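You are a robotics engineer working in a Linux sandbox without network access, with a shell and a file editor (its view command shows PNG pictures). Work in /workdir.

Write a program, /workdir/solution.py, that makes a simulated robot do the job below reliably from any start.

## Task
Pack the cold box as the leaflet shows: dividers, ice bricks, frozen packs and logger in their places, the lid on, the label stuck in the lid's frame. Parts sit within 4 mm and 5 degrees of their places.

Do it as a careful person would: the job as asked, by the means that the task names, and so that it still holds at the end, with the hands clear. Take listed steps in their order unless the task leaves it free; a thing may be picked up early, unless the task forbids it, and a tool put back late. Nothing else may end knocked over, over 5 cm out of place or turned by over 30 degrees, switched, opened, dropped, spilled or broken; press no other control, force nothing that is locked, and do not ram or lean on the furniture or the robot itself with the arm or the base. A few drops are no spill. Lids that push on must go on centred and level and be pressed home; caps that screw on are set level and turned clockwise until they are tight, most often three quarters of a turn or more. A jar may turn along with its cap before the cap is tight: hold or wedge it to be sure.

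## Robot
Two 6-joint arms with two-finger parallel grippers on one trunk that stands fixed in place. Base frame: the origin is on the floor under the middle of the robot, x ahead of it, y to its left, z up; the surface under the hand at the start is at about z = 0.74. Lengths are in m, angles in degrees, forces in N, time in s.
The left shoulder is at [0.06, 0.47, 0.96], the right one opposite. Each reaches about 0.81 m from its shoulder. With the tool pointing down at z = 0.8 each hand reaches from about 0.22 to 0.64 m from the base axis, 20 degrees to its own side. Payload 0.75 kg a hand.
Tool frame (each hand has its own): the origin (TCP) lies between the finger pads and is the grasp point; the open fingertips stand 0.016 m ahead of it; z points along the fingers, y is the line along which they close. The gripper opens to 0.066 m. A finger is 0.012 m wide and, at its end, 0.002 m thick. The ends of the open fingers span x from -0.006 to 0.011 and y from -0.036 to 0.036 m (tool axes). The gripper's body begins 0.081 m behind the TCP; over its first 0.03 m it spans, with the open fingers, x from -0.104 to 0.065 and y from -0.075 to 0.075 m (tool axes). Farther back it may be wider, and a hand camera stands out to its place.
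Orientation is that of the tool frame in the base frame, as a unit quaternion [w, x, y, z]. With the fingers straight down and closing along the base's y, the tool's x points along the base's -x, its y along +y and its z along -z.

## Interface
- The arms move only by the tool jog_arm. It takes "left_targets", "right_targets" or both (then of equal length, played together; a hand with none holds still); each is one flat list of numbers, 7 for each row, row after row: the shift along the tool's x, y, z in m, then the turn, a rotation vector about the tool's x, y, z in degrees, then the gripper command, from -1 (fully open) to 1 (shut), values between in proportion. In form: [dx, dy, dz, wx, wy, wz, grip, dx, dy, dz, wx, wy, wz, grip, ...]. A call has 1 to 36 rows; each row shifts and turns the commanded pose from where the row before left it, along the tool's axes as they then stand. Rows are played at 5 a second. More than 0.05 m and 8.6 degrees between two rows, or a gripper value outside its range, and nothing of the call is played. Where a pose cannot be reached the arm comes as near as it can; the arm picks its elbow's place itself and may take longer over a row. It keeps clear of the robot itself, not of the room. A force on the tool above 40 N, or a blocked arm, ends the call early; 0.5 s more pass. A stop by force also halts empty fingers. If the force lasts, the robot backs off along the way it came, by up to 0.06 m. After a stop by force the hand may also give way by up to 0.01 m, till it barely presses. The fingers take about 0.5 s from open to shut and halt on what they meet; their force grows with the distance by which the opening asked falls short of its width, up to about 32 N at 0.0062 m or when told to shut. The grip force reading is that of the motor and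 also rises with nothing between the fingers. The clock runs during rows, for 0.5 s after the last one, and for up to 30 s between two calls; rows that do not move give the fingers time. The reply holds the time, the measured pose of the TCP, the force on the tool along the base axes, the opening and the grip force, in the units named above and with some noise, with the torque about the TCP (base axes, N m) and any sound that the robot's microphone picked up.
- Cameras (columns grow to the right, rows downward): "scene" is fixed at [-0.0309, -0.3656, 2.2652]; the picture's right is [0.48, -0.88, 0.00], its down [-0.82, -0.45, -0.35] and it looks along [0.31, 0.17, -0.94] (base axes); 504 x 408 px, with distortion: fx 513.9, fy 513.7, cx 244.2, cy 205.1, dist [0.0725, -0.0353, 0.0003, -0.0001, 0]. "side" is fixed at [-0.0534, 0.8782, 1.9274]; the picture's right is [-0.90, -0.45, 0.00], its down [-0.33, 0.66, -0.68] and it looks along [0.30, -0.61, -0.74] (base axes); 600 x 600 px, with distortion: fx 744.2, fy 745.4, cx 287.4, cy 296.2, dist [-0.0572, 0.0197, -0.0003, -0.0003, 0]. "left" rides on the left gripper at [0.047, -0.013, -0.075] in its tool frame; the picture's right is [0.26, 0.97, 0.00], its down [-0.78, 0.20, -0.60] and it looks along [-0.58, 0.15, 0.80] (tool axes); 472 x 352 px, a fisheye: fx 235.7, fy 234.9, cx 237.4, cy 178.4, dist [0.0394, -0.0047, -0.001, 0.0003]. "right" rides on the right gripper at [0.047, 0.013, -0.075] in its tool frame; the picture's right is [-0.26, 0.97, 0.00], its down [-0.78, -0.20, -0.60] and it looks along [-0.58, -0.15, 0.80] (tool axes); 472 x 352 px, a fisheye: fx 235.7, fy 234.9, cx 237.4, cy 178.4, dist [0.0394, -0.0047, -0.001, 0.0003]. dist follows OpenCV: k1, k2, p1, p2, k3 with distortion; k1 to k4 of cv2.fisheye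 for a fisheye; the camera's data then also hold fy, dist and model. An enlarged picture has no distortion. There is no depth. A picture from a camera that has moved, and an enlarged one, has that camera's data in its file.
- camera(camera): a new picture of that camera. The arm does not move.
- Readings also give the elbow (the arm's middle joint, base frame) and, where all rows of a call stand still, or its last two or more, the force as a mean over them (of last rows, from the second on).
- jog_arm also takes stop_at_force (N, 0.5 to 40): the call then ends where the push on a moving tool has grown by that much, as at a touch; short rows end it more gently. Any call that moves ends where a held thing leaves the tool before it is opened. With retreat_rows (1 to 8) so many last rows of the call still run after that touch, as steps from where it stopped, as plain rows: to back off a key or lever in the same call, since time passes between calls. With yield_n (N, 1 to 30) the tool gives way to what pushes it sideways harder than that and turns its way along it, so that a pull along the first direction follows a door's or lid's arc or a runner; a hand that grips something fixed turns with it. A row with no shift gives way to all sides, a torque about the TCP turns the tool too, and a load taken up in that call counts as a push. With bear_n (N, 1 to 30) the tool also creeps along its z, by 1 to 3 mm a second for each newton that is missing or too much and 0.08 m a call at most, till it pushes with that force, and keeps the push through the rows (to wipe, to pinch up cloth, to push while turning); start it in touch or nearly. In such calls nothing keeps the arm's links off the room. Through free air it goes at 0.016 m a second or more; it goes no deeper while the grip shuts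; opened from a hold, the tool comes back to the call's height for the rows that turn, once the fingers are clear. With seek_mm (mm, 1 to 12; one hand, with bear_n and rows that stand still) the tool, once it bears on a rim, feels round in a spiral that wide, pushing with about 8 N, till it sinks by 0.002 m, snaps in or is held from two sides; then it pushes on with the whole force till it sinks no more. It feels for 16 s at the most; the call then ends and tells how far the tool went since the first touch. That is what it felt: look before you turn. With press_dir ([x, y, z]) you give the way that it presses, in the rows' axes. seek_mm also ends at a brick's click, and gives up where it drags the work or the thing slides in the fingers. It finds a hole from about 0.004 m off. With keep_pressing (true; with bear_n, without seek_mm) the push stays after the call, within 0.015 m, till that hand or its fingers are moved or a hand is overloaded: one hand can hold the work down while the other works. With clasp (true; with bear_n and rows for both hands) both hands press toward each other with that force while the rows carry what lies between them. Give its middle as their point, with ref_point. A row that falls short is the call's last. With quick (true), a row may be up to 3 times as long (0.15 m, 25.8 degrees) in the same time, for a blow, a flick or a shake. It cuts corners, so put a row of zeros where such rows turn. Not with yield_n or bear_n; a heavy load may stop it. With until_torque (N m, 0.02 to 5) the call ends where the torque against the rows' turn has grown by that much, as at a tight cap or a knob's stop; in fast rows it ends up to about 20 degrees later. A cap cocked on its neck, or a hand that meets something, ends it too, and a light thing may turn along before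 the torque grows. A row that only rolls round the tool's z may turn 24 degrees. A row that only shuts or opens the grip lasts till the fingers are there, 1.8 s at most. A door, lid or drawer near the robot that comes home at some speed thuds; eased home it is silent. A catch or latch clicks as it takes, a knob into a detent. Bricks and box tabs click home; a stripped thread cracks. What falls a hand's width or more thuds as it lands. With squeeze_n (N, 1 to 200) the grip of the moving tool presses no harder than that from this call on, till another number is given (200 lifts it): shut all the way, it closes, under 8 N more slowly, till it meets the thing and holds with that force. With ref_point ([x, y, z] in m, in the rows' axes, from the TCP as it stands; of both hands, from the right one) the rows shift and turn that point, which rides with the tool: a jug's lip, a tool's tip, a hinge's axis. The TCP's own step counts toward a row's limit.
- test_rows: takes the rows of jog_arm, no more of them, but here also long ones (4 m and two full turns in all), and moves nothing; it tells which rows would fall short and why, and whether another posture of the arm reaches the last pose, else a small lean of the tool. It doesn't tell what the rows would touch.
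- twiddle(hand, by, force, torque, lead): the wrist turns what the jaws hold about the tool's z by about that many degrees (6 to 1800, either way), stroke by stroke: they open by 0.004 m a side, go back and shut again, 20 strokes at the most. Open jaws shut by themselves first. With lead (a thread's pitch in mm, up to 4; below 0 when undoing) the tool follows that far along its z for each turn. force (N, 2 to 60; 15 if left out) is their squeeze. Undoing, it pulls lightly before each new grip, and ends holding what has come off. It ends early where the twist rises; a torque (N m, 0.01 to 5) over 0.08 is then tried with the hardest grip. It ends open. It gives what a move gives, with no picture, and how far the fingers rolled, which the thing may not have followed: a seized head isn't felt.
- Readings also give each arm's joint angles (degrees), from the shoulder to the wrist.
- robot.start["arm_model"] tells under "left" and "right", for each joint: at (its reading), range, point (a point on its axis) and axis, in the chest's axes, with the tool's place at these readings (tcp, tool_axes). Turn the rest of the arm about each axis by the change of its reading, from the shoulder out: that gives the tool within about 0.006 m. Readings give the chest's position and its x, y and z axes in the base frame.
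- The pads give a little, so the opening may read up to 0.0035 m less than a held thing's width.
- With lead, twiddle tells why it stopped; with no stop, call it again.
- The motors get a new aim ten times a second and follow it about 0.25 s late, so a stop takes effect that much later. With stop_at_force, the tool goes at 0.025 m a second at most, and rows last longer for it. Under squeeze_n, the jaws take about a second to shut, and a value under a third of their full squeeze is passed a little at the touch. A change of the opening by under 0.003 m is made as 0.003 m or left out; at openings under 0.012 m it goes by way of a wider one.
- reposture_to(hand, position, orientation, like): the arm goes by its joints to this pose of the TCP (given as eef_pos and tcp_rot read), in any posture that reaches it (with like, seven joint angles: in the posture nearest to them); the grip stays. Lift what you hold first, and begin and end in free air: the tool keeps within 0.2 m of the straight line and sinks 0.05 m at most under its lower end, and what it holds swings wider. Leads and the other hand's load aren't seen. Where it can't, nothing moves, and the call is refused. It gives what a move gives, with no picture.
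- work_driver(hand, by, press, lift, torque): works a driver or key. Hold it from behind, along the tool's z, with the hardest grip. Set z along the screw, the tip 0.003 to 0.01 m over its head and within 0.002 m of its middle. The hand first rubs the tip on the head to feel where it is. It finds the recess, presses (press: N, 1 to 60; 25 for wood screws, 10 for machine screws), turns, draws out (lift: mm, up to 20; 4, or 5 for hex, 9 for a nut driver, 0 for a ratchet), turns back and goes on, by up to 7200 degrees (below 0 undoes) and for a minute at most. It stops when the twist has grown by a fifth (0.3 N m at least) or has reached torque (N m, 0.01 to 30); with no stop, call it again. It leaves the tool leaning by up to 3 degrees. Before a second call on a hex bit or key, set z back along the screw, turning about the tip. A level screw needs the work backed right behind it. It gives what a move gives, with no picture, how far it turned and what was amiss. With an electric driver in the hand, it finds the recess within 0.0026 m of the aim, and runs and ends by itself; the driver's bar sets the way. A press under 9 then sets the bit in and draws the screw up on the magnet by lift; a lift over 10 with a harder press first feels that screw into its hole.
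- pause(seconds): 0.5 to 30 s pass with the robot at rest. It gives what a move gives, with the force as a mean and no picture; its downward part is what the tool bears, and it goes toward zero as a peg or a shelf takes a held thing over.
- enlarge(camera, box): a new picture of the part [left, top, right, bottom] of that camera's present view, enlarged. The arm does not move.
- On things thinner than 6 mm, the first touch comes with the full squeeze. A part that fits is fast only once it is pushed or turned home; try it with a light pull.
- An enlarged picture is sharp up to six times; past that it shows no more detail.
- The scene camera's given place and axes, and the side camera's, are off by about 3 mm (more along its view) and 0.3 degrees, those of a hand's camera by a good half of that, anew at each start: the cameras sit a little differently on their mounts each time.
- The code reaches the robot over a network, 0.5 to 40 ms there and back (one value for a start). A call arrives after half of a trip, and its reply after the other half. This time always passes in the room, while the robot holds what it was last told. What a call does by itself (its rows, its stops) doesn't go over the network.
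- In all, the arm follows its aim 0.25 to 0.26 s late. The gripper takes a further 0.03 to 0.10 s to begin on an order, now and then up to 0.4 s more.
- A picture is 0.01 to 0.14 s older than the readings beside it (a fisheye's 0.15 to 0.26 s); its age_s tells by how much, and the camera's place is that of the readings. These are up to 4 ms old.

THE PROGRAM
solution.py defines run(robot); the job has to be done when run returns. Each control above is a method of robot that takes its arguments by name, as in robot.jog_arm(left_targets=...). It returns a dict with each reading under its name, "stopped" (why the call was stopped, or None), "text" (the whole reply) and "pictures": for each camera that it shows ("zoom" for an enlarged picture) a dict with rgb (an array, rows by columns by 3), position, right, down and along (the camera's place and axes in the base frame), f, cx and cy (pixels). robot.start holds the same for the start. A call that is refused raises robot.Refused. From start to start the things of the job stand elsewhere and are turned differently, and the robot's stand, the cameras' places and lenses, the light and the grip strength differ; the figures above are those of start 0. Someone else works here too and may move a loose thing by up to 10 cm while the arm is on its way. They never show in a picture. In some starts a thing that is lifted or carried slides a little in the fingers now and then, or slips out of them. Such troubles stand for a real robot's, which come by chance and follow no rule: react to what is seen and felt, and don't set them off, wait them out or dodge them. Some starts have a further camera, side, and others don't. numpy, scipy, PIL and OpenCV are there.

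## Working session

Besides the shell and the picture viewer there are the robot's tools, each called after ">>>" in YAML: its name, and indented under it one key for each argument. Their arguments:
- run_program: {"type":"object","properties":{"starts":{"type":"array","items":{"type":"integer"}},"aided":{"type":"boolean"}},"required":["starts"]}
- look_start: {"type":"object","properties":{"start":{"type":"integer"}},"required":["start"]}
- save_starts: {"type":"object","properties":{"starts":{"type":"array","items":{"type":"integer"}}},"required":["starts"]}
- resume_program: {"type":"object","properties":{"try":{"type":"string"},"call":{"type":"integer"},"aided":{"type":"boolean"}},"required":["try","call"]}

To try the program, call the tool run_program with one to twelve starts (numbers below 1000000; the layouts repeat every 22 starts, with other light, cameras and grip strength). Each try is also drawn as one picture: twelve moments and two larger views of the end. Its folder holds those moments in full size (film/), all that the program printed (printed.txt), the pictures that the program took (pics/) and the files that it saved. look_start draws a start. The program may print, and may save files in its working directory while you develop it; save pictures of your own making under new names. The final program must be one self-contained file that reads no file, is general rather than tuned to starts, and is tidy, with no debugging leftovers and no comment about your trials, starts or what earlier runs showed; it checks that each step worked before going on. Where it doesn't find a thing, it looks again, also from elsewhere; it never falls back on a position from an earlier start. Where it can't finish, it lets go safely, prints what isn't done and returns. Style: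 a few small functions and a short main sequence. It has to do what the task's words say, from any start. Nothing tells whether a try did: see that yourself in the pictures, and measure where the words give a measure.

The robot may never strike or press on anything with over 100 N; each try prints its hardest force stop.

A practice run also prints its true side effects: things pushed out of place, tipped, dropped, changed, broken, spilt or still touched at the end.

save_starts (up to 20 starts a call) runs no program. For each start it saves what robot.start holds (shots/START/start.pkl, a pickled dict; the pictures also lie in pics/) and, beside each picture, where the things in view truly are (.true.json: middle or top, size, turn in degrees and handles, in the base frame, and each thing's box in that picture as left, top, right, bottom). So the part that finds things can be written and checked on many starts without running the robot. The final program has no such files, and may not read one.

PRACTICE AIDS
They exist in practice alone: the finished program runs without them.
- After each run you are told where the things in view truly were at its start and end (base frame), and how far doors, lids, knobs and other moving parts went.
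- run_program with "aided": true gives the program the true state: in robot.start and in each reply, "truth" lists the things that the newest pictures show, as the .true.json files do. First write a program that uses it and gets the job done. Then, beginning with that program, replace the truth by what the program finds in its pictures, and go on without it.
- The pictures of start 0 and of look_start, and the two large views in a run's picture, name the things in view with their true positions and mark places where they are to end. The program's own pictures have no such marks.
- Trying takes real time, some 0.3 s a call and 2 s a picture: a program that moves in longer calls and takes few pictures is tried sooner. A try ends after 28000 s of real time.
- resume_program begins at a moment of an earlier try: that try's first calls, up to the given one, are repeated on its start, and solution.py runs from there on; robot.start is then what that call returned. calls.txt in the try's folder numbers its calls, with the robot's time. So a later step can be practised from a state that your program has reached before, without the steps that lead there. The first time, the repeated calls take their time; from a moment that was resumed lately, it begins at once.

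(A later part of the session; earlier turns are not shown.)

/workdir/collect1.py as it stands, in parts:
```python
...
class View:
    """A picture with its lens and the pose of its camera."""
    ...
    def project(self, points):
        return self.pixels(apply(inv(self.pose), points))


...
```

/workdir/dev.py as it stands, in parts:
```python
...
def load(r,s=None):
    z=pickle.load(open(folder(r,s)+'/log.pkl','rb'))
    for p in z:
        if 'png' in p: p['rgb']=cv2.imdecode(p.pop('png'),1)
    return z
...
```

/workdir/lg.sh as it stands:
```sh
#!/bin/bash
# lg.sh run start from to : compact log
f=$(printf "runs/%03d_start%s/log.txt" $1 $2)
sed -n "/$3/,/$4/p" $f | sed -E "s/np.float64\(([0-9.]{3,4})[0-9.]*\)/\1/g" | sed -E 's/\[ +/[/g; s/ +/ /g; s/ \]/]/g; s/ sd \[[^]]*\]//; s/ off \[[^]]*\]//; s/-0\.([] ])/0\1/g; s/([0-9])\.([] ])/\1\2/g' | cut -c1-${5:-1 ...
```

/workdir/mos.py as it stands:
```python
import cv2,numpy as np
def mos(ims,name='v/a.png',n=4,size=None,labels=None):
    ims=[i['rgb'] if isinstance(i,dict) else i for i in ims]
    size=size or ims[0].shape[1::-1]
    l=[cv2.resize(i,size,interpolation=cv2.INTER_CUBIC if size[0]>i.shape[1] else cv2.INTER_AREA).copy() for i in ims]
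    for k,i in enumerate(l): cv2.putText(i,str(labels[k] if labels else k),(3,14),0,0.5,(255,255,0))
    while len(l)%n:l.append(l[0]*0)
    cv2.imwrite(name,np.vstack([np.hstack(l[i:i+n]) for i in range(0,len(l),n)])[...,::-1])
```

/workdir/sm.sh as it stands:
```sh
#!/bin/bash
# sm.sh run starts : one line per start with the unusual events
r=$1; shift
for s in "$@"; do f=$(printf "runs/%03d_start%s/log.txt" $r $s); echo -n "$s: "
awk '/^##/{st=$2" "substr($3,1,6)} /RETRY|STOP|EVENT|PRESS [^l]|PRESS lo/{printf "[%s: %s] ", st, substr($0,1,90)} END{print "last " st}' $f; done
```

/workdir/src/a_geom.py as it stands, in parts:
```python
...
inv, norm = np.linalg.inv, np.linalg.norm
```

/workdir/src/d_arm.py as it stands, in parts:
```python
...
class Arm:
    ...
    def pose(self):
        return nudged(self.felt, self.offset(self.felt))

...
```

>>> run_program:
  starts: [1,2,4,6,15,17,19,21]
  aided: true

```text
start 1: the program ran to its end; ended at 901 s after 418 calls; force stops 0; side effects: none; picture: runs/025_start1/film.png
truly, at the start (base frame, m): card divider middle [0.395, -0.287, 0.799], turned -81.0 degrees; card divider middle [0.402, -0.326, 0.799], turned -81.0 degrees; card divider middle [0.408, -0.366, 0.799], turned -81.0 degrees; card divider middle [0.414, -0.405, 0.799], turned -81.0 degrees; card divider middle [0.42, -0.445, 0.799], turned -81.0 degrees; card divider middle [0.427, -0.484, 0.799], turned -81.0 degrees; ice brick middle [0.575, 0.373, 0.805], turned -77.0 degrees; ice brick middle [0.588, 0.316, 0.805], turned -77.0 degrees; ice brick middle [0.601, 0.26, 0.805], turned -77.0 degrees; frozen portion pack middle [0.35, 0.403, 0.808], turned -87.0 degrees; frozen portion pack middle [0.349, 0.339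, 0.808], turned -87.0 degrees; frozen portion pack middle [0.348, 0.275, 0.808], turned -87.0 degrees; frozen portion pack middle [0.348, 0.211, 0.808], turned -87.0 degrees; temperature logger middle [0.571, -0.296, 0.782], turned -87.0 degrees; cold box lid middle [0.663, 0.037, 0.765], turned -86.0 degrees; shipping label middle [0.595, -0.41, 0.815], turned -89.0 degrees
truly, at the end (base frame, m): card divider middle [0.412, 0.094, 0.818], turned -90.0 degrees; card divider middle [0.413, 0.055, 0.818], turned -90.0 degrees; card divider middle [0.413, -0.051, 0.818], turned -90.0 degrees; card divider middle [0.411, -0.089, 0.818], turned -90.0 degrees; card divider middle [0.412, -0.012, 0.818], turned -90.0 degrees; card divider middle [0.412, 0.017, 0.818], turned -90.0 degrees; ice brick middle [0.411, -0.103, 0.824], turned -90.0 degrees; ice brick middle [0.414, 0.004, 0.824], turned -90.0 degrees; ice brick middle [0.412, 0.11, 0.824], turned -90.0 degrees; frozen portion pack middle [0.413, 0.077, 0.827], turned -88.0 degrees; frozen portion pack middle [0.414, 0.038, 0.827], turned -88.0 degrees; frozen portion pack middle [0.415, -0.029, 0.827], turned -88.0 degrees; frozen portion pack middle [0.413, -0.068, 0.827], turned -88.0 degrees; temperature logger middle [0.411, -0.135, 0.845], turned -90.0 degrees; cold box lid middle [0.413, -0.017, 0.92], turned -90.0 degrees; shipping label middle [0.414, -0.016, 0.925], turned -90.0 degrees
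The box is packed.

start 2: the program ran to its end; ended at 481 s after 224 calls; force stops 0; side effects: none; picture: runs/025_start2/film.png
truly, at the start (base frame, m): card divider middle [0.424, -0.283, 0.799], turned -114.0 degrees; card divider middle [0.408, -0.319, 0.799], turned -114.0 degrees; card divider middle [0.392, -0.356, 0.799], turned -114.0 degrees; card divider middle [0.376, -0.393, 0.799], turned -114.0 degrees; card divider middle [0.36, -0.429, 0.799], turned -114.0 degrees; card divider middle [0.344, -0.466, 0.799], turned -114.0 degrees; ice brick middle [0.554, 0.326, 0.805], turned -77.0 degrees; ice brick middle [0.567, 0.27, 0.805], turned -77.0 degrees; ice brick middle [0.581, 0.213, 0.805], turned -77.0 degrees; frozen portion pack middle [0.357, 0.396, 0.808], turned -83.0 degrees; frozen portion pack middle [0.361, 0.332, 0.808], turned -83.0 degrees; frozen portion pack middle [0.365, 0.268, 0.808], turned -83.0 degrees; frozen portion pack middle [0.369, 0.204, 0.808], turned -83.0 degrees; temperature logger middle [0.604, -0.217, 0.782], turned -58.0 degrees; cold box lid middle [0.651, -0.015, 0.765], turned -90.0 degrees; shipping label middle [0.585, -0.422, 0.815], turned -103.0 degrees
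truly, at the end (base frame, m): card divider middle [0.411, -0.013, 0.818], turned -90.0 degrees; card divider middle [0.411, 0.056, 0.818], turned -90.0 degrees; card divider middle [0.411, 0.093, 0.818], turned -90.0 degrees; card divider middle [0.411, 0.016, 0.818], turned -90.0 degrees; card divider middle [0.412, -0.052, 0.818], turned -90.0 degrees; card divider middle [0.411, -0.09, 0.818], turned -90.0 degrees; ice brick middle [0.554, 0.326, 0.805], turned -77.0 degrees; ice brick middle [0.567, 0.27, 0.805], turned -77.0 degrees; ice brick middle [0.584, 0.213, 0.805], turned -77.0 degrees; frozen portion pack middle [0.358, 0.395, 0.808], turned -92.0 degrees; frozen portion pack middle [0.362, 0.331, 0.808], turned -92.0 degrees; frozen portion pack middle [0.366, 0.267, 0.808], turned -92.0 degrees; frozen portion pack middle [0.429, 0.205, 0.808], turned -172.0 degrees; temperature logger middle [0.604, -0.217, 0.782], turned -58.0 degrees; cold box lid middle [0.651, -0.015, 0.765], turned -90.0 degrees; shipping label middle [0.585, -0.422, 0.815], turned -103.0 degrees
Trouble: the fingers do not get round the brick
Trouble: the fingers do not get round the brick
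Trouble: the fingers do not get round the brick
Trouble: the fingers do not get round the brick
Not done: brick, brick, brick, pack, pack, pack, pack, logger, lid, label

start 4: the program ran to its end; ended at 1013 s after 466 calls; force stops 4, the hardest at 40 N; side effects: none; picture: runs/025_start4/film.png
truly, at the start (base frame, m): card divider middle [0.393, -0.265, 0.799], turned -92.0 degrees; card divider middle [0.391, -0.305, 0.799], turned -92.0 degrees; card divider middle [0.39, -0.345, 0.799], turned -92.0 degrees; card divider middle [0.388, -0.385, 0.799], turned -92.0 degrees; card divider middle [0.386, -0.425, 0.799], turned -92.0 degrees; card divider middle [0.385, -0.465, 0.799], turned -92.0 degrees; ice brick middle [0.659, 0.323, 0.805], turned -91.0 degrees; ice brick middle [0.659, 0.265, 0.805], turned -91.0 degrees; ice brick middle [0.658, 0.207, 0.805], turned -91.0 degrees; frozen portion pack middle [0.438, 0.405, 0.808], turned -74.0 degrees; frozen portion pack middle [0.452, 0.342, 0.808], turned -74.0 degrees; frozen portion pack middle [0.465, 0.279, 0.808], turned -74.0 degrees; frozen portion pack middle [0.479, 0.217, 0.808], turned -74.0 degrees; temperature logger middle [0.636, -0.233, 0.782], turned -98.0 degrees; cold box lid middle [0.64, -0.004, 0.765], turned -90.0 degrees; shipping label middle [0.59, -0.413, 0.815], turned -113.0 degrees
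truly, at the end (base frame, m): card divider middle [0.412, 0.094, 0.818], turned -90.0 degrees; card divider middle [0.41, 0.056, 0.818], turned -90.0 degrees; card divider middle [0.41, 0.018, 0.818], turned -90.0 degrees; card divider middle [0.41, -0.088, 0.818], turned -90.0 degrees; card divider middle [0.41, -0.012, 0.818], turned -90.0 degrees; card divider middle [0.41, -0.05, 0.818], turned -90.0 degrees; ice brick middle [0.413, 0.109, 0.824], turned -90.0 degrees; ice brick middle [0.413, 0.002, 0.824], turned -90.0 degrees; ice brick middle [0.413, -0.101, 0.824], turned -90.0 degrees; frozen portion pack middle [0.413, -0.031, 0.827], turned -105.0 degrees; frozen portion pack middle [0.414, -0.067, 0.827], turned -91.0 degrees; frozen portion pack middle [0.413, 0.04, 0.827], turned -91.0 degrees; frozen portion pack middle [0.413, 0.077, 0.827], turned -92.0 degrees; temperature logger middle [0.412, -0.135, 0.845], turned -90.0 degrees; cold box lid middle [0.409, -0.016, 0.92], turned -90.0 degrees; shipping label middle [0.41, -0.016, 0.925], turned -90.0 degrees
Trouble: the right arm was stopped
Trouble: the right arm was stopped
Trouble: the right arm was stopped
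The box is packed.

start 6: the program ran to its end; ended at 1106 s after 497 calls; force stops 0; side effects: cb label is still touched; picture: runs/025_start6/film.png
truly, at the start (base frame, m): card divider middle [0.406, -0.24, 0.799], turned -87.0 degrees; card divider middle [0.408, -0.28, 0.799], turned -87.0 degrees; card divider middle [0.41, -0.32, 0.799], turned -87.0 degrees; card divider middle [0.412, -0.36, 0.799], turned -87.0 degrees; card divider middle [0.413, -0.4, 0.799], turned -87.0 degrees; card divider middle [0.415, -0.44, 0.799], turned -87.0 degrees; ice brick middle [0.638, 0.32, 0.805], turned -74.0 degrees; ice brick middle [0.653, 0.264, 0.805], turned -74.0 degrees; ice brick middle [0.669, 0.208, 0.805], turned -74.0 degrees; frozen portion pack middle [0.355, 0.414, 0.808], turned -71.0 degrees; frozen portion pack middle [0.372, 0.352, 0.808], turned -71.0 degrees; frozen portion pack middle [0.388, 0.29, 0.808], turned -71.0 degrees; frozen portion pack middle [0.405, 0.228, 0.808], turned -71.0 degrees; temperature logger middle [0.58, -0.217, 0.782], turned -63.0 degrees; cold box lid middle [0.64, -0.02, 0.765], turned -90.0 degrees; shipping label middle [0.615, -0.375, 0.815], turned -77.0 degrees
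truly, at the end (base frame, m): card divider middle [0.411, 0.094, 0.818], turned -90.0 degrees; card divider middle [0.412, 0.056, 0.818], turned -90.0 degrees; card divider middle [0.411, -0.05, 0.818], turned -90.0 degrees; card divider middle [0.411, -0.012, 0.818], turned -90.0 degrees; card divider middle [0.41, 0.017, 0.818], turned -90.0 degrees; card divider middle [0.41, -0.088, 0.818], turned -90.0 degrees; ice brick middle [0.412, -0.101, 0.824], turned -90.0 degrees; ice brick middle [0.414, 0.002, 0.824], turned -90.0 degrees; ice brick middle [0.408, 0.109, 0.824], turned -90.0 degrees; frozen portion pack middle [0.411, 0.077, 0.827], turned -88.0 degrees; frozen portion pack middle [0.41, -0.067, 0.827], turned -88.0 degrees; frozen portion pack middle [0.412, -0.029, 0.827], turned -88.0 degrees; frozen portion pack middle [0.412, 0.039, 0.827], turned -88.0 degrees; cold box lid middle [0.409, -0.016, 0.92], turned -90.0 degrees; shipping label middle [0.17, -0.163, 0.968], turned -180.0 degrees; cold box middle [0.411, -0.015, 0.823], turned -90.0 degrees
Trouble: the pack slipped out
Trouble: the label slipped out
Trouble: the label is not where it was
Trouble: the label is not where it was
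Trouble: the label is not where it was
Not done: label

start 15: the program ran to its end; ended at 921 s after 432 calls; force stops 0; side effects: none; picture: runs/025_start15/film.png
truly, at the start (base frame, m): card divider middle [0.353, -0.268, 0.799], turned -93.0 degrees; card divider middle [0.351, -0.308, 0.799], turned -93.0 degrees; card divider middle [0.349, -0.348, 0.799], turned -93.0 degrees; card divider middle [0.346, -0.388, 0.799], turned -93.0 degrees; card divider middle [0.344, -0.428, 0.799], turned -93.0 degrees; card divider middle [0.342, -0.468, 0.799], turned -93.0 degrees; ice brick middle [0.668, 0.323, 0.805], turned -107.0 degrees; ice brick middle [0.651, 0.267, 0.805], turned -107.0 degrees; ice brick middle [0.634, 0.212, 0.805], turned -107.0 degrees; frozen portion pack middle [0.395, 0.426, 0.808], turned -75.0 degrees; frozen portion pack middle [0.408, 0.363, 0.808], turned -75.0 degrees; frozen portion pack middle [0.421, 0.301, 0.808], turned -75.0 degrees; frozen portion pack middle [0.434, 0.238, 0.808], turned -75.0 degrees; temperature logger middle [0.514, -0.223, 0.782], turned -62.0 degrees; cold box lid middle [0.651, -0.015, 0.765], turned -90.0 degrees; shipping label middle [0.578, -0.376, 0.815], turned -96.0 degrees
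truly, at the end (base frame, m): card divider middle [0.411, 0.094, 0.818], turned -90.0 degrees; card divider middle [0.41, 0.056, 0.818], turned -90.0 degrees; card divider middle [0.41, 0.018, 0.818], turned -90.0 degrees; card divider middle [0.411, -0.012, 0.818], turned -90.0 degrees; card divider middle [0.411, -0.089, 0.818], turned -90.0 degrees; card divider middle [0.412, -0.051, 0.818], turned -90.0 degrees; ice brick middle [0.414, 0.109, 0.824], turned -90.0 degrees; ice brick middle [0.412, 0.005, 0.824], turned -90.0 degrees; ice brick middle [0.412, -0.103, 0.824], turned -90.0 degrees; frozen portion pack middle [0.409, -0.029, 0.827], turned -89.0 degrees; frozen portion pack middle [0.411, 0.076, 0.827], turned -89.0 degrees; frozen portion pack middle [0.414, -0.068, 0.827], turned -89.0 degrees; frozen portion pack middle [0.414, 0.039, 0.827], turned -89.0 degrees; cold box lid middle [0.41, -0.017, 0.92], turned -90.0 degrees; shipping label middle [0.41, -0.017, 0.925], turned -90.0 degrees; cold box middle [0.411, -0.016, 0.823], turned -90.0 degrees
The box is packed.

start 17: the program ran to its end; ended at 875 s after 409 calls; force stops 0; side effects: none; picture: runs/025_start17/film.png
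truly, at the start (base frame, m): card divider middle [0.385, -0.267, 0.799], turned -77.0 degrees; card divider middle [0.394, -0.306, 0.799], turned -77.0 degrees; card divider middle [0.403, -0.345, 0.799], turned -77.0 degrees; card divider middle [0.412, -0.384, 0.799], turned -77.0 degrees; card divider middle [0.42, -0.423, 0.799], turned -77.0 degrees; card divider middle [0.429, -0.462, 0.799], turned -77.0 degrees; ice brick middle [0.593, 0.315, 0.805], turned -97.0 degrees; ice brick middle [0.586, 0.257, 0.805], turned -97.0 degrees; ice brick middle [0.579, 0.2, 0.805], turned -97.0 degrees; frozen portion pack middle [0.386, 0.414, 0.808], turned -94.0 degrees; frozen portion pack middle [0.378, 0.351, 0.808], turned -94.0 degrees; frozen portion pack middle [0.37, 0.287, 0.808], turned -94.0 degrees; frozen portion pack middle [0.362, 0.224, 0.808], turned -94.0 degrees; temperature logger middle [0.592, -0.231, 0.782], turned -71.0 degrees; cold box lid middle [0.651, -0.015, 0.765], turned -90.0 degrees; shipping label middle [0.612, -0.392, 0.815], turned -87.0 degrees
truly, at the end (base frame, m): card divider middle [0.41, 0.095, 0.818], turned -90.0 degrees; card divider middle [0.41, 0.057, 0.818], turned -90.0 degrees; card divider middle [0.41, -0.05, 0.818], turned -90.0 degrees; card divider middle [0.41, -0.088, 0.818], turned -90.0 degrees; card divider middle [0.411, -0.011, 0.818], turned -90.0 degrees; card divider middle [0.409, 0.018, 0.818], turned -90.0 degrees; ice brick middle [0.413, 0.11, 0.824], turned -90.0 degrees; ice brick middle [0.412, -0.102, 0.824], turned -90.0 degrees; ice brick middle [0.412, 0.004, 0.824], turned -90.0 degrees; frozen portion pack middle [0.412, 0.077, 0.827], turned -90.0 degrees; frozen portion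 pack middle [0.413, 0.04, 0.827], turned -90.0 degrees; frozen portion pack middle [0.413, -0.028, 0.827], turned -90.0 degrees; frozen portion pack middle [0.409, -0.067, 0.827], turned -90.0 degrees; temperature logger middle [0.41, -0.135, 0.845], turned -90.0 degrees; cold box lid middle [0.409, -0.016, 0.92], turned -90.0 degrees; shipping label middle [0.408, -0.016, 0.925], turned -90.0 degrees
The box is packed.

start 19: the program ran to its end; ended at 938 s after 446 calls; force stops 0; side effects: none; picture: runs/025_start19/film.png
truly, at the start (base frame, m): card divider middle [0.412, -0.216, 0.799], turned -91.0 degrees; card divider middle [0.412, -0.256, 0.799], turned -91.0 degrees; card divider middle [0.411, -0.296, 0.799], turned -91.0 degrees; card divider middle [0.411, -0.336, 0.799], turned -91.0 degrees; card divider middle [0.41, -0.376, 0.799], turned -91.0 degrees; card divider middle [0.41, -0.416, 0.799], turned -91.0 degrees; ice brick middle [0.677, 0.31, 0.805], turned -127.0 degrees; ice brick middle [0.642, 0.264, 0.805], turned -127.0 degrees; ice brick middle [0.607, 0.217, 0.805], turned -127.0 degrees; frozen portion pack middle [0.403, 0.391, 0.808], turned -89.0 degrees; frozen portion pack middle [0.4, 0.327, 0.808], turned -89.0 degrees; frozen portion pack middle [0.397, 0.263, 0.808], turned -89.0 degrees; frozen portion pack middle [0.395, 0.199, 0.808], turned -89.0 degrees; temperature logger middle [0.577, -0.209, 0.782], turned -81.0 degrees; cold box lid middle [0.651, -0.015, 0.765], turned -90.0 degrees; shipping label middle [0.572, -0.371, 0.815], turned -83.0 degrees
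truly, at the end (base frame, m): card divider middle [0.412, 0.094, 0.818], turned -90.0 degrees; card divider middle [0.411, 0.016, 0.818], turned -90.0 degrees; card divider middle [0.411, 0.055, 0.818], turned -90.0 degrees; card divider middle [0.409, -0.012, 0.818], turned -90.0 degrees; card divider middle [0.409, -0.052, 0.818], turned -90.0 degrees; ice brick middle [0.412, 0.107, 0.824], turned -90.0 degrees; ice brick middle [0.413, -0.102, 0.824], turned -90.0 degrees; ice brick middle [0.412, 0.002, 0.824], turned -90.0 degrees; frozen portion pack middle [0.41, 0.038, 0.827], turned -89.0 degrees; frozen portion pack middle [0.41, -0.029, 0.827], turned -87.0 degrees; frozen portion pack middle [0.413, -0.07, 0.827], turned -88.0 degrees; frozen portion pack middle [0.412, 0.077, 0.827], turned -89.0 degrees; temperature logger middle [0.411, -0.135, 0.845], turned -90.0 degrees; cold box lid middle [0.412, -0.017, 0.92], turned -90.0 degrees; shipping label middle [0.413, -0.017, 0.925], turned -90.0 degrees; cold box middle [0.411, -0.016, 0.823], turned -90.0 degrees
The box is packed.

start 21: the program ran to its end; ended at 1024 s after 470 calls; force stops 0; side effects: none; picture: runs/025_start21/film.png
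truly, at the start (base frame, m): card divider middle [0.407, -0.286, 0.799], turned -99.0 degrees; card divider middle [0.401, -0.326, 0.799], turned -99.0 degrees; card divider middle [0.395, -0.365, 0.799], turned -99.0 degrees; card divider middle [0.389, -0.405, 0.799], turned -99.0 degrees; card divider middle [0.383, -0.444, 0.799], turned -99.0 degrees; card divider middle [0.377, -0.484, 0.799], turned -99.0 degrees; ice brick middle [0.585, 0.305, 0.805], turned -98.0 degrees; ice brick middle [0.577, 0.248, 0.805], turned -98.0 degrees; ice brick middle [0.569, 0.19, 0.805], turned -98.0 degrees; frozen portion pack middle [0.395, 0.442, 0.808], turned -87.0 degrees; frozen portion pack middle [0.394, 0.378, 0.808], turned -87.0 degrees; frozen portion pack middle [0.393, 0.314, 0.808], turned -87.0 degrees; frozen portion pack middle [0.392, 0.25, 0.808], turned -87.0 degrees; temperature logger middle [0.555, -0.31, 0.782], turned -100.0 degrees; cold box lid middle [0.651, -0.015, 0.765], turned -90.0 degrees; shipping label middle [0.599, -0.43, 0.815], turned -84.0 degrees
truly, at the end (base frame, m): card divider middle [0.412, 0.093, 0.818], turned -90.0 degrees; card divider middle [0.411, 0.056, 0.818], turned -90.0 degrees; card divider middle [0.411, 0.018, 0.818], turned -90.0 degrees; card divider middle [0.411, -0.088, 0.818], turned -90.0 degrees; card divider middle [0.411, -0.012, 0.818], turned -90.0 degrees; card divider middle [0.412, -0.05, 0.818], turned -90.0 degrees; ice brick middle [0.415, 0.005, 0.824], turned -90.0 degrees; ice brick middle [0.412, -0.101, 0.824], turned -90.0 degrees; ice brick middle [0.414, 0.11, 0.824], turned -90.0 degrees; frozen portion pack middle [0.411, 0.075, 0.827], turned -92.0 degrees; frozen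 portion pack middle [0.413, 0.037, 0.827], turned -92.0 degrees; frozen portion pack middle [0.413, -0.029, 0.827], turned -89.0 degrees; frozen portion pack middle [0.414, -0.067, 0.827], turned -89.0 degrees; temperature logger middle [0.412, -0.136, 0.845], turned -90.0 degrees; cold box lid middle [0.413, -0.016, 0.92], turned -90.0 degrees; shipping label middle [0.412, -0.015, 0.925], turned -90.0 degrees
Trouble: the pack does not go in
The box is packed.
```

```bash
cd /workdir; ./sm.sh 25 1 2 4 6 15 17 19 21 | sed -E 's/\[[^:]*: STOP[^]]*\]//g; s/the force on the tool passed its limit//g' | cut -c1-900; ./lg.sh 25 2 '## brick' 'EVENT' 200 | grep -v "^ loc\|^ T {" | head -24; python - <<'E'
from dev import *
z=load(25,2)
last=None
for i,p in enumerate(z):
    t=[tuple(t['centre']) for t in p['truth'] or [] if 'pack' in t['name']]
    if len(t)==4 and t!=last: print(i,p['tag'],p.get('t'),t); last=t
E
```

```text
1: [label : RETRY label] last label 
2: [brick -0.088: EVENT the fingers do not get round the brick] [brick -0.088: EVENT the fingers do not get round the brick] [brick -0.088: EVENT the fingers do not get round the brick] [brick -0.088: EVENT the fingers do not get round the brick] last brick -0.088
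4: [lid 0: EVENT stopped in row 5 (right hand):  at 40 N (the r]  [lid 0: EVENT the right arm was stopped] [lid 0: EVENT stopped in row 5 (right hand):  at 40 N (the r]  [lid 0: EVENT the right arm was stopped] [lid 0: EVENT stopped in row 4 (right hand):  at 40 N (the r]  [lid 0: EVENT the right arm was stopped] [lid 0: EVENT stopped in row 3 (left hand):  at 40 N (the re]  [label : RETRY label] last label 
6: [pack 0.052: EVENT stopped in row 5 (left hand): the held thing left the tool; the commanded pose is no]  [pack 0.052: EVENT the pack slipped out] [pack 0.09: EVENT not seen pack] [label : EVENT the label slipped out] [label : EVENT not seen label] [label : EVENT the label is not where it was] [label : EVENT not seen label] [label : EVENT the label is not where it was] [label : EVENT not seen label] [label : EVENT the label is not where it was] last label 
15: [pack -0.016: RETRY] [label : RETRY label] last label 
17: last label 
19: [divider 0.109: RETRY] [label : RETRY label] [label : RETRY label] [label : RETRY label] last label 
21: [pack -0.054: RETRY] [pack -0.054: RETRY] [pack -0.054: RETRY] [pack -0.054: RETRY] [pack -0.054: RETRY] [pack -0.054: EVENT the pack does not go in] last label 
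## brick -0.088
 plan -0.021 left 1 [55 -0.007 -0.121 0.044 0 -0.001]
 mv r 347.9 [0.407 -0.294 1.075] miss [-1 -2.9 -0.4 0.9 0.1 0.1] F [-8.7 0.5 -3.1] 0.066
 see r 0.79 None box [408.7 -21.4 -0.2] bo0.79/616 li0.86/337 di0.91/108 di0.93/111 di0.95/113 di0.81/96 di0.83/99 di0.93/111 br0.58/38 br0.33/14 pa0.11/10 pa0.83/90 pa0.88/95 lo0.74/23 # 53
 mv l 356.1 [0.507 0.25 0.905] miss [0.5 -0.2 -0.5 -0.4 0.2 0] F [2.3 -2.6 3.6] 0.066
 see l 0.99 [-1.3 0.1 -0.4 0 -0.1 0.1] box [408.7 -21.4 -0.2] li0.74/49 br0.67/47 br0.99/80 br0.78/69 # 54
 TRUE [0.567, 0.27, 0.805] -77.0 0 [0.744, 0.866] est-true [-2.6 1.9 -0.4] rot [0 -0.1 13.5]
 mv l 357.9 [0.517 0.252 0.875] miss [-0.2 -0.8 -1.4 -0.1 0.5 0.1] F [-7.7 4.6 3.1] 0.044
 mv l 359.6 [0.551 0.258 0.872] miss [5.7 -1.8 15.7 -1.3 -1.8 0.4] F [-3 2.6 12.7] 0.044
EVENT the fingers do not get round the brick
## brick -0.088
survey brick [577.4 207.7 866 0 0 13.3] [0.738 0.714 0.714] [93 90 90] # 57
 plan -0.022 left 1 [55 -0.007 -0.121 0.043 0 -0.001]
 mv r 385.4 [0.408 -0.292 1.073] miss [-0.1 -0.8 -1.8 0.4 0.4 -0.3] F [-8.2 -0.3 -2.3] 0.066
 see r 0.81 None box [408.9 -21.8 -0.2] bo0.81/631 li0.83/328 di0.77/92 di0.94/112 di0.95/113 di0.74/88 di0.78/93 di0.92/109 pa0.12/11 pa0.82/90 pa0.86/93 lo0.88/29 br0.57/37 br0.21/9 # 58
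 mv l 391.2 [0.507 0.25 0.904] miss [0.2 -0.4 -1.7 -0.4 0.3 0.1] F [0.9 -2 2.2] 0.066
 see l 0.97 [-1 0 -0.4 0.1 -0.1 0] box [408.9 -21.8 -0.2] li0.77/41 br0.67/46 br0.97/77 br0.81/68 # 59
 TRUE [0.567, 0.27, 0.805] -77.0 0 [0.744, 0.866] est-true [-2.8 2.5 -0.4] rot [0.1 -0.1 13.5]
 mv l 392.9 [0.516 0.25 0.876] miss [-1.2 -3.3 -0.9 0 0 0] F [-8.8 5.9 6.1] 0.044
 mv l 394.6 [0.555 0.256 0.877] miss [9.3 -4.1 20.6 -1.8 -2.2 0.2] F [-7.5 5.5 19.3] 0.044
EVENT the fingers do not get round the brick
## brick -0.088
survey brick [577.4 207.8 866 0 0 13.3] [0.746 0.706 0.746] [94 89 94] # 62
 plan -0.012 left 1 [55 -0.007 -0.121 0.052 0 -0.001]
0 box None [(0.357, 0.396, 0.808), (0.361, 0.332, 0.808), (0.365, 0.268, 0.808), (0.369, 0.204, 0.808)]
55 mishap None [(0.357, 0.396, 0.808), (0.361, 0.332, 0.808), (0.365, 0.268, 0.808), (0.393, 0.205, 0.815)]
57 brick None [(0.357, 0.396, 0.808), (0.361, 0.332, 0.808), (0.365, 0.268, 0.808), (0.391, 0.205, 0.808)]
60 mishap None [(0.357, 0.395, 0.808), (0.361, 0.332, 0.808), (0.365, 0.268, 0.808), (0.411, 0.206, 0.821)]
62 brick None [(0.357, 0.395, 0.808), (0.361, 0.332, 0.808), (0.365, 0.268, 0.808), (0.401, 0.207, 0.808)]
65 mishap None [(0.357, 0.395, 0.808), (0.361, 0.331, 0.808), (0.365, 0.267, 0.808), (0.426, 0.206, 0.81)]
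67 brick None [(0.357, 0.395, 0.808), (0.361, 0.331, 0.808), (0.365, 0.267, 0.808), (0.421, 0.205, 0.808)]
70 mishap None [(0.358, 0.395, 0.808), (0.362, 0.331, 0.808), (0.366, 0.267, 0.808), (0.434, 0.205, 0.808)]
```

```bash
cd /workdir && ./lg.sh 25 4 '## lid' 'in hand' 200 | grep "plan\|STOP\|EVENT the\|grip l 0.02\|in hand" | sed -E 's/stopped in.*measured one//' ; python - <<'E'
from dev import *
from mos import mos
ims=[];lab=[]
def crop(p,at,h):
    v=View(p); c=v.project(np.array(at)); w=h/norm(np.array(at)-v.pose[:3,3])*p['f']
    x0,y0,x1,y1=[int(max(0,q)) for q in (c[0]-w,c[1]-w,c[0]+w,c[1]+w)]
    im=cv2.resize(p['rgb'][y0:y1,x0:x1],(480,480),interpolation=cv2.INTER_CUBIC)
    return (255*(im/255)**0.6).astype(np.uint8)
z=load(25,2)
for i in (55,56,60,61):
    ims.append(crop(z[i],(0.48,0.24,0.88),0.13)); lab.append(f"2 {i} {z[i]['cam']}")
z=load(25,4)
for i in [i for i,p in enumerate(z) if p['tag']=='mishap'][:4]:
    ims.append(crop(z[i],(0.55,-0.09,0.88),0.13)); lab.append(f"4 {i} {z[i]['cam']}")
mos(ims,'v/a.png',n=4,size=(480,480),labels=lab)
E
```

```text
 plan 0.1 right 0 [40 0 -0.01 0.005 0.015 -0.005]
STOP right  [-0.406 -12.952 -78.408 -2.9
EVENT the right arm was stopped # 110 # 111
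 plan 0.098 right 0 [40 0 -0.01 0.005 0.014 -0.005]
STOP right  [-0.076 -12.59 -78.578 -3.00
EVENT the right arm was stopped # 115 # 116
 plan 0.099 right 0 [40 0 -0.01 0.005 0.014 -0.005]
STOP right  [1.927 -12.351 -78.9 -3.022 
EVENT the right arm was stopped # 120 # 121
 plan 0.098 left 0 [35 0 -0.01 0.003 0.062 0.001]
STOP left  [1.172 6.697 -18.487 0.933 0.7
 grip l 0.0235 26.8
 in hand [2.379 0 -11.474 0 0.256 0]
```

View /workdir/v/a.png

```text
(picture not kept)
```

```bash
cd /workdir; ./lg.sh 25 6 '## pack 0.052' 'SAVE' 200 | grep -v "^ loc\|^ T {" | sed -n '2,22p' | cut -c1-150; python - <<'E'
from dev import *
z=load(25,6)
for i,p in enumerate(z):
    if p['tag']=='mishap': print(i,[(t['centre'],t['tilt']) for t in p['truth'] or [] if 'pack' in t['name'] and t['centre'][1]>0.15 or 'label' in t['name']])
E
grep -h "in hand" runs/025_start6/log.txt | sed -E 's/ +/ /g' | paste - - | cut -c1-120; grep "survey label\|survey pack" runs/025_start6/log.txt | sed -E 's/ +/ /g'; for s in 1 4 15 17 19 21; do echo $s; ./lg.sh 25 $s '## label' 'XXX' 200 | grep "sight\|RETRY" | sed -E 's/\] \[.*/]/; s/ sight//' | tr -d '\n'; echo; done
```

```text
 plan -0.13 left 0 [25 0 -0.13 0 0 0.016]
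 mv l 609.0 [0.383 0.223 0.929] miss [-2.1 0.1 1.5 -0.9 -0.2 0.1] F [0.1 -0.5 3.9] 0.066
 see l 0.29 [0.8 -1.4 0.2 -0.4 0 -0.6] box [414.4 -13.7 -0.5] bo0.98/40 li1.00/15 di0.69/27 br0.55/11 pa0.29/39 pa0.48/77 # 89
 TRUE [0.405, 0.228, 0.808] -72.0 90 [0.744, 0.872] est-true [0.1 -1.2 0.2] rot [-0.4 -0.1 14.6]
 mv l 611.0 [0.392 0.221 0.897] miss [-1.2 -2 2.5 -0.4 -0.3 -0.1] F [-0.4 -1 4.3] 0.0479
 mv l 612.7 [0.406 0.226 0.863] miss [-1.1 -1.2 0.3 -0.1 0 0] F [-4.5 3.2 2.3] 0.0479
 grip l 0.0253 22.5
 in hand [-0.362 0 -0.06 0 -0.048 0]
EVENT stopped in row 5 (left hand): the held thing left the tool; the commanded pose is now the measured one
STOP left stopped in row 5 (left hand): the held thing left the tool; the commanded pose is now the measured one [2.17 -1.705 17.342 -0.641 -0.841 -0.
EVENT the pack slipped out # 90 # 91
 grip l 0.006 0.0
 mv l 619.3 [0.407 0.224 0.969] miss [-0.3 -1 -1.4 -0.1 0.4 0] F [-0.8 0.4 -4.4] 0.006
 grip r 0.066 0.1
 mv r 621.6 [0.415 -0.289 1.097] miss [-1.8 -0.4 -1.5 0.5 0 0.2] F [-0.5 0.6 -6.8] 0.066
 mv l 625.2 [0.152 0.172 1.028] miss [1.5 1.7 -1.6 0.4 -0.9 0.6] F [2.5 7 -2.5] 0.006
 mv r 631.0 [0.152 -0.171 1.031] miss [1.8 -0.7 0.6 -0.1 -1 -0.2] F [2 -6.9 -3.1] 0.066
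## pack 0.052
survey pack [420 46.3 872 0 0 4.6] [0.203 0.444] [40 127] # 92
survey pack [408.8 235.4 872 0 0 14.7] [0.441] [126] # 93
 plan -0.13 left 0 [25 0 -0.13 0 0 0.02]
90 [([0.356, 0.412, 0.808], 90), ([0.404, 0.227, 0.808], 90), ([0.615, -0.375, 0.815], 0)]
91 [([0.356, 0.412, 0.808], 90), ([0.404, 0.227, 0.808], 90), ([0.615, -0.375, 0.815], 0)]
128 [([0.611, -0.375, 0.858], 26)]
129 [([0.611, -0.375, 0.858], 26)]
137 [([0.42, -0.251, 0.82], 43)]
138 [([0.42, -0.251, 0.82], 43)]
146 [([0.42, -0.253, 0.816], 43)]
147 [([0.42, -0.253, 0.816], 43)]
155 [([0.42, -0.252, 0.818], 43)]
156 [([0.42, -0.252, 0.818], 43)]
 in hand [-1.258 0. -0.948 0. 0.047 0. ]	 in hand [-6.854 -0.127 0.025 -0.409 0.094 -0.406]
 in hand [ 1.236 0. 1.33 0. -0.18 0. ]	 in hand [-1.009 0.117 2.369 -0.266 0.246 -0.556]
 in hand [1.189 0. 0.466 0. 0.075 0. ]	 in hand [ 0.707 0.052 -0.191 -0.024 0.053 0.007]
 in hand [ 1.043 0. 0.248 0. -0.135 0. ]	 in hand [-0.317 -0.063 0.082 0.487 -0.189 0.475]
 in hand [ 0.82 0. 0.306 0. -0.25 0. ]	 in hand [-0.993 -0.246 1.063 -0.067 -0.179 -0.073]
 in hand [0.429 0. 1.231 0. 0.043 0. ]	 in hand [ 0.995 -0.188 1.301 0.026 0.28 0.114]
 in hand [-0.702 0. -0.232 0. 0.02 0. ]	 in hand [-3.178 -0.409 1.491 0.402 0.634 0.31 ]
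 in hand [-0.14 0. 0.854 0. -0.227 0. ]	 in hand [-1.37 0.543 0.991 2.834 0.581 0.157]
 in hand [ 0.728 0. 0.824 0. -0.497 0. ]	 in hand [-0.92 0.269 2.846 0.612 -0.774 0.126]
 in hand [-0.736 0. -0.377 0. -0.224 0. ]	 in hand [-1.218 0.134 -0.115 -0.029 -0.721 -0.24 ]
 in hand [-2.181 0. -1.182 0. -0.074 0. ]	 in hand [-7.588 -0.811 -2.13 0.133 -2.628 0.635]
 in hand [-0.362 0. -0.06 0. -0.048 0. ]	 in hand [-0.545 0. -0.379 0. -0.064 0. ]
 in hand [-5.577 -0.29 -2.334 0.249 -1.349 0.469]	 in hand [-0.956 0. -1.536 0. 0.108 0. ]
 in hand [ 6.592 0.447 -4.877 0.044 1.078 0.56 ]	 in hand [ 0.056 0. 3.368 0. -0.444 0. ]
 in hand [-0.864 0.41 5.955 0.704 0.182 0.27 ]	 in hand [ 2.945 0. 1. 0. -0.2 0. ]
 in hand [22.44 -0.48 -0.922 -0.241 2.962 0.369]	
survey pack [409.4 228.8 872. 0. 0. 14.7] [0.563 0.538 0.664 0.634] [161. 154. 190. 166.]
survey label [ 618.2 -377.4 815. 0. 0. 13.2] [1.] [115.]
survey pack [420. 46.3 872. 0. 0. 4.6] [0.203 0.444] [ 40. 127.]
survey pack [408.8 235.4 872. 0. 0. 14.7] [0.441] [126.]
survey pack [419.8 72.6 872. 0. 0. 3.6] [0.272] [40.]
survey pack [356. 407.1 872. 0. 0. 13. ] [0.434] [124.]
survey label [ 406.2 -266.4 815. 0. 0. 2.2] [0.374] [43.]
survey label [ 477.9 -238.5 815. 0. 0. 0.1] [0.75] [24.]
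survey label [ 406.2 -266.4 815. 0. 0. 2.2] [0.374] [43.]
survey label [ 477.6 -238.5 815. 0. 0. 0.1] [0.75] [24.]
survey label [ 406.2 -266.4 815. 0. 0. 2.2] [0.374] [43.]
survey label [ 477.7 -238.5 815. 0. 0. 0.1] [0.75] [24.]
1
 [0.3 -2.4 -0.5] [-0.8 -0.9 -0.5] [-1.5 0.5 0]RETRY label [-1 -0.3 0] [1 -1.7 0] [1 0.7 0] [-0.5 1.7 0] [0 0.7 0]
4
 [1.1 -3 -1.7] [-0.9 -1 -0.6] [-2 0.7 0]RETRY label [-2.5 1.7 0] [-1 -0.8 0] [0 -0.5 0] [0.5 -0.3 0] [0.5 -0.3 0]
15
 [0.9 -3.2 -1.8] [0.4 -0.8 -0.6] [-1 0.2 0] [-2.5 2.7 0]RETRY label [1 -2.8 0] [-1 -0.3 0] [0 1 0] [-1 2 0] [-0.5 0 0]
17
 [1.4 -4.8 -1.9] [0 -1 0] [-1 0.5 0] [-1.5 0.5 0] [-1 -0.3 0]
19
 [3.8 -6.4 -0.4] [-4 -1.5 0] [-2.5 3.5 0]RETRY label [-2 0.2 0] [1 0.5 0] [1.5 -2.1 -0.5]RETRY label [-1.6 -1 0.6] [0 3.7 0] [1 -2.8 0]RETRY label [-1 0.5 0] [2 -1.7 0] [0 1.5 0] [-0.5 1.2 0] [0 0 0]
21
 [-1 3 0] [1.5 -0.8 0] [-0.7 0.3 -0.4] [-1.5 1.5 0] [-1.1 0.7 0.4]
```

```bash
cd /workdir && ./lg.sh 25 21 '## pack -0.054' 'SAVE' 200 | grep "plan\|in hand\|TRUE\|lower -\|RETRY\|EVENT\|see [lr] [0-9.]* \[" | sed -E 's/ box \[.*#/ #/' | cut -c1-120 | head -64
```

```text
 plan -0.117 left 1 [40 0 -0.127 0.01 0 0.007]
 see l 0.32 [0.9 -0.8 0.3 -0.1 0 -0.8] # 75
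 TRUE [0.393, 0.314, 0.808] -87.0 90 [0.744, 0.872] est-true [0.8 -2.2 0.3] rot [-0.2 0 -1.7]
 in hand [0.423 0 -0.081 0 0.115 0]
 see r 0.59 [-0.9 -0.3 -0.7 -0.3 -2.4 0.1] # 76
 see l 0.13 [-2 0.4 0.3 -0.1 -2.5 0] # 77
 TRUE [0.416, -0.063, 0.977] 9.0 90 [0.911, 1.043] est-true [-3.3 -2.6 0.8] rot [-3.8 -2.4 -0.2]
 lower -0.018 lean 2.0 foot [-0.8 -0.3 -18.4 -2.1 0.2 0.4]
 lower -0.029 lean 1.2 foot [0.2 1.5 -31.5 -1 0.2 0.3]
 lower -0.05 lean 0.0 foot [3.3 -5.4 -33.3 -1.3 -1.7 -0.4]
RETRY
 see r 0.63 [-0.9 0 0 0 -0.9 0] # 78
 see l 0.15 [-1.4 -0.1 0.9 -0.3 -0.8 0.2] # 79
 TRUE [0.414, -0.054, 0.984] 109.0 94 [0.917, 1.05] est-true [-4.2 -5.2 1.8] rot [-4.6 -0.7 0.7]
 lower -0.018 lean 2.0 foot [0 0.1 -22.5 -1.9 0.2 0]
 lower -0.029 lean 1.0 foot [3.3 -1.8 -23.8 -1.7 -0.3 -0.1]
 lower -0.05 lean 0.0 foot [4.6 -5.9 -31.9 -1.5 -1.9 -0.6]
RETRY
 see r 0.62 [-1 0 -0.2 0.1 -1.1 0] # 80
 see l 0.08 [-1.1 0.1 0.4 0.1 -0.9 0.3] # 81
 TRUE [0.416, -0.057, 0.986] 118.0 93 [0.92, 1.052] est-true [-4.1 -5.5 2.6] rot [-6.1 -1.2 0.6]
 lower -0.018 lean 3.0 foot [-0.3 1.7 -26 -2.4 0.3 0.3]
 lower -0.029 lean 2.2 foot [1.3 0 -27.5 -2.4 0 0.1]
 lower -0.05 lean 0.8 foot [1.8 -8.2 -32.1 -2.4 -1.6 -0.8]
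RETRY
 see r 0.64 [-0.2 0.1 -0.5 0.1 -1 0] # 82
 see l 0.15 [-1 0 0.1 -0.2 -1.3 0.2] # 83
 TRUE [0.414, -0.055, 0.984] 111.0 94 [0.917, 1.051] est-true [-4.3 -6.2 2.7] rot [-5.8 -1.2 0.3]
 lower -0.018 lean 3.2 foot [-0.4 0.4 -24.2 -2.9 0.2 0.2]
 lower -0.029 lean 2.2 foot [0.5 1.3 -27.5 -2.4 0.2 0.1]
 lower -0.05 lean 0.8 foot [4.6 -6.7 -30.6 -2.4 -1.7 -0.3]
RETRY
 see r 0.6 [1.5 0 -1.7 0.1 0.6 0] # 84
 see l 0.13 [2.3 0.3 -1.2 0.1 1.1 0.1] # 85
 TRUE [0.418, -0.054, 0.976] 112.0 94 [0.91, 1.043] est-true [-3.8 -5.2 2.2] rot [-5.5 1 0.3]
 lower -0.018 lean 2.5 foot [0.5 2 -20.3 -2.1 0 0.2]
 lower -0.029 lean 1.8 foot [-2.8 -0.2 -30.4 -1.5 0.1 -0.2]
 lower -0.05 lean 0.2 foot [1.7 -8 -31.8 -1.9 -1.8 -0.7]
RETRY
EVENT the pack does not go in # 86 # 87
 plan -0.12 left 0 [40 0 -0.127 0.007 0 0.011]
 see l 0.2 [0.7 -1.5 0.2 0.1 0 -0.5] # 90
 TRUE [0.392, 0.25, 0.808] -88.0 90 [0.744, 0.872] est-true [-0.5 -3.1 0.2] rot [0.1 0 -1.3]
 in hand [0.261 0 0.369 0 0.018 0]
 see r 0.6 [-2.5 -0.4 0.5 -0.3 -2.8 0.1] # 91
 see l 0.14 [-3.4 0.1 0.9 -0.2 -2.7 0.3] # 92
 TRUE [0.415, -0.063, 0.977] -50.0 89 [0.911, 1.043] est-true [-3.5 -1.9 -0.1] rot [-3.4 -2.3 0.4]
 lower -0.018 lean 2.0 foot [-0.1 -0.8 -15.8 -2.4 -0.1 0.3]
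 lower -0.029 lean 1.0 foot [1.7 -1.9 -22.8 -1.8 -0.3 0.1]
 lower -0.05 lean 0.0 foot [-4 1 -58.3 0.5 0.5 0.4]
 see r 0.43 [1.5 0 0.2 0.1 -0.4 0] # 93
 see l 0.2 [2.2 0.1 0.4 0.1 0.2 -0.1] # 94
 TRUE [0.413, -0.067, 0.91] 35.0 91 [0.843, 0.977] est-true [-4.2 0.6 1.6] rot [0.3 0.5 -0.1]
 lower -0.076 lean 0.0 foot [-2.1 0.2 -79.3 0.2 0.4 0.1]
 lower -0.101 lean 0.0 foot [-1.6 0.5 -106.2 0.2 0.4 0.3]
 lower -0.127 lean 0.0 foot [-1 0.2 -126.4 -0.1 0.2 0.3]
 in hand [-0.998 0.214 1.792 -0.13 -2.466 0.154]
 see r 0.55 [-1.5 0 8.9 -0.1 0.2 0.1] # 95
 see l 0.41 [-1.5 -0.4 9.2 -0.3 0.3 0] # 96
 TRUE [0.414, -0.066, 0.827] -89.0 90 [0.763, 0.891] est-true [-4.9 -2.8 9.2] rot [-0.3 0.3 0]
```

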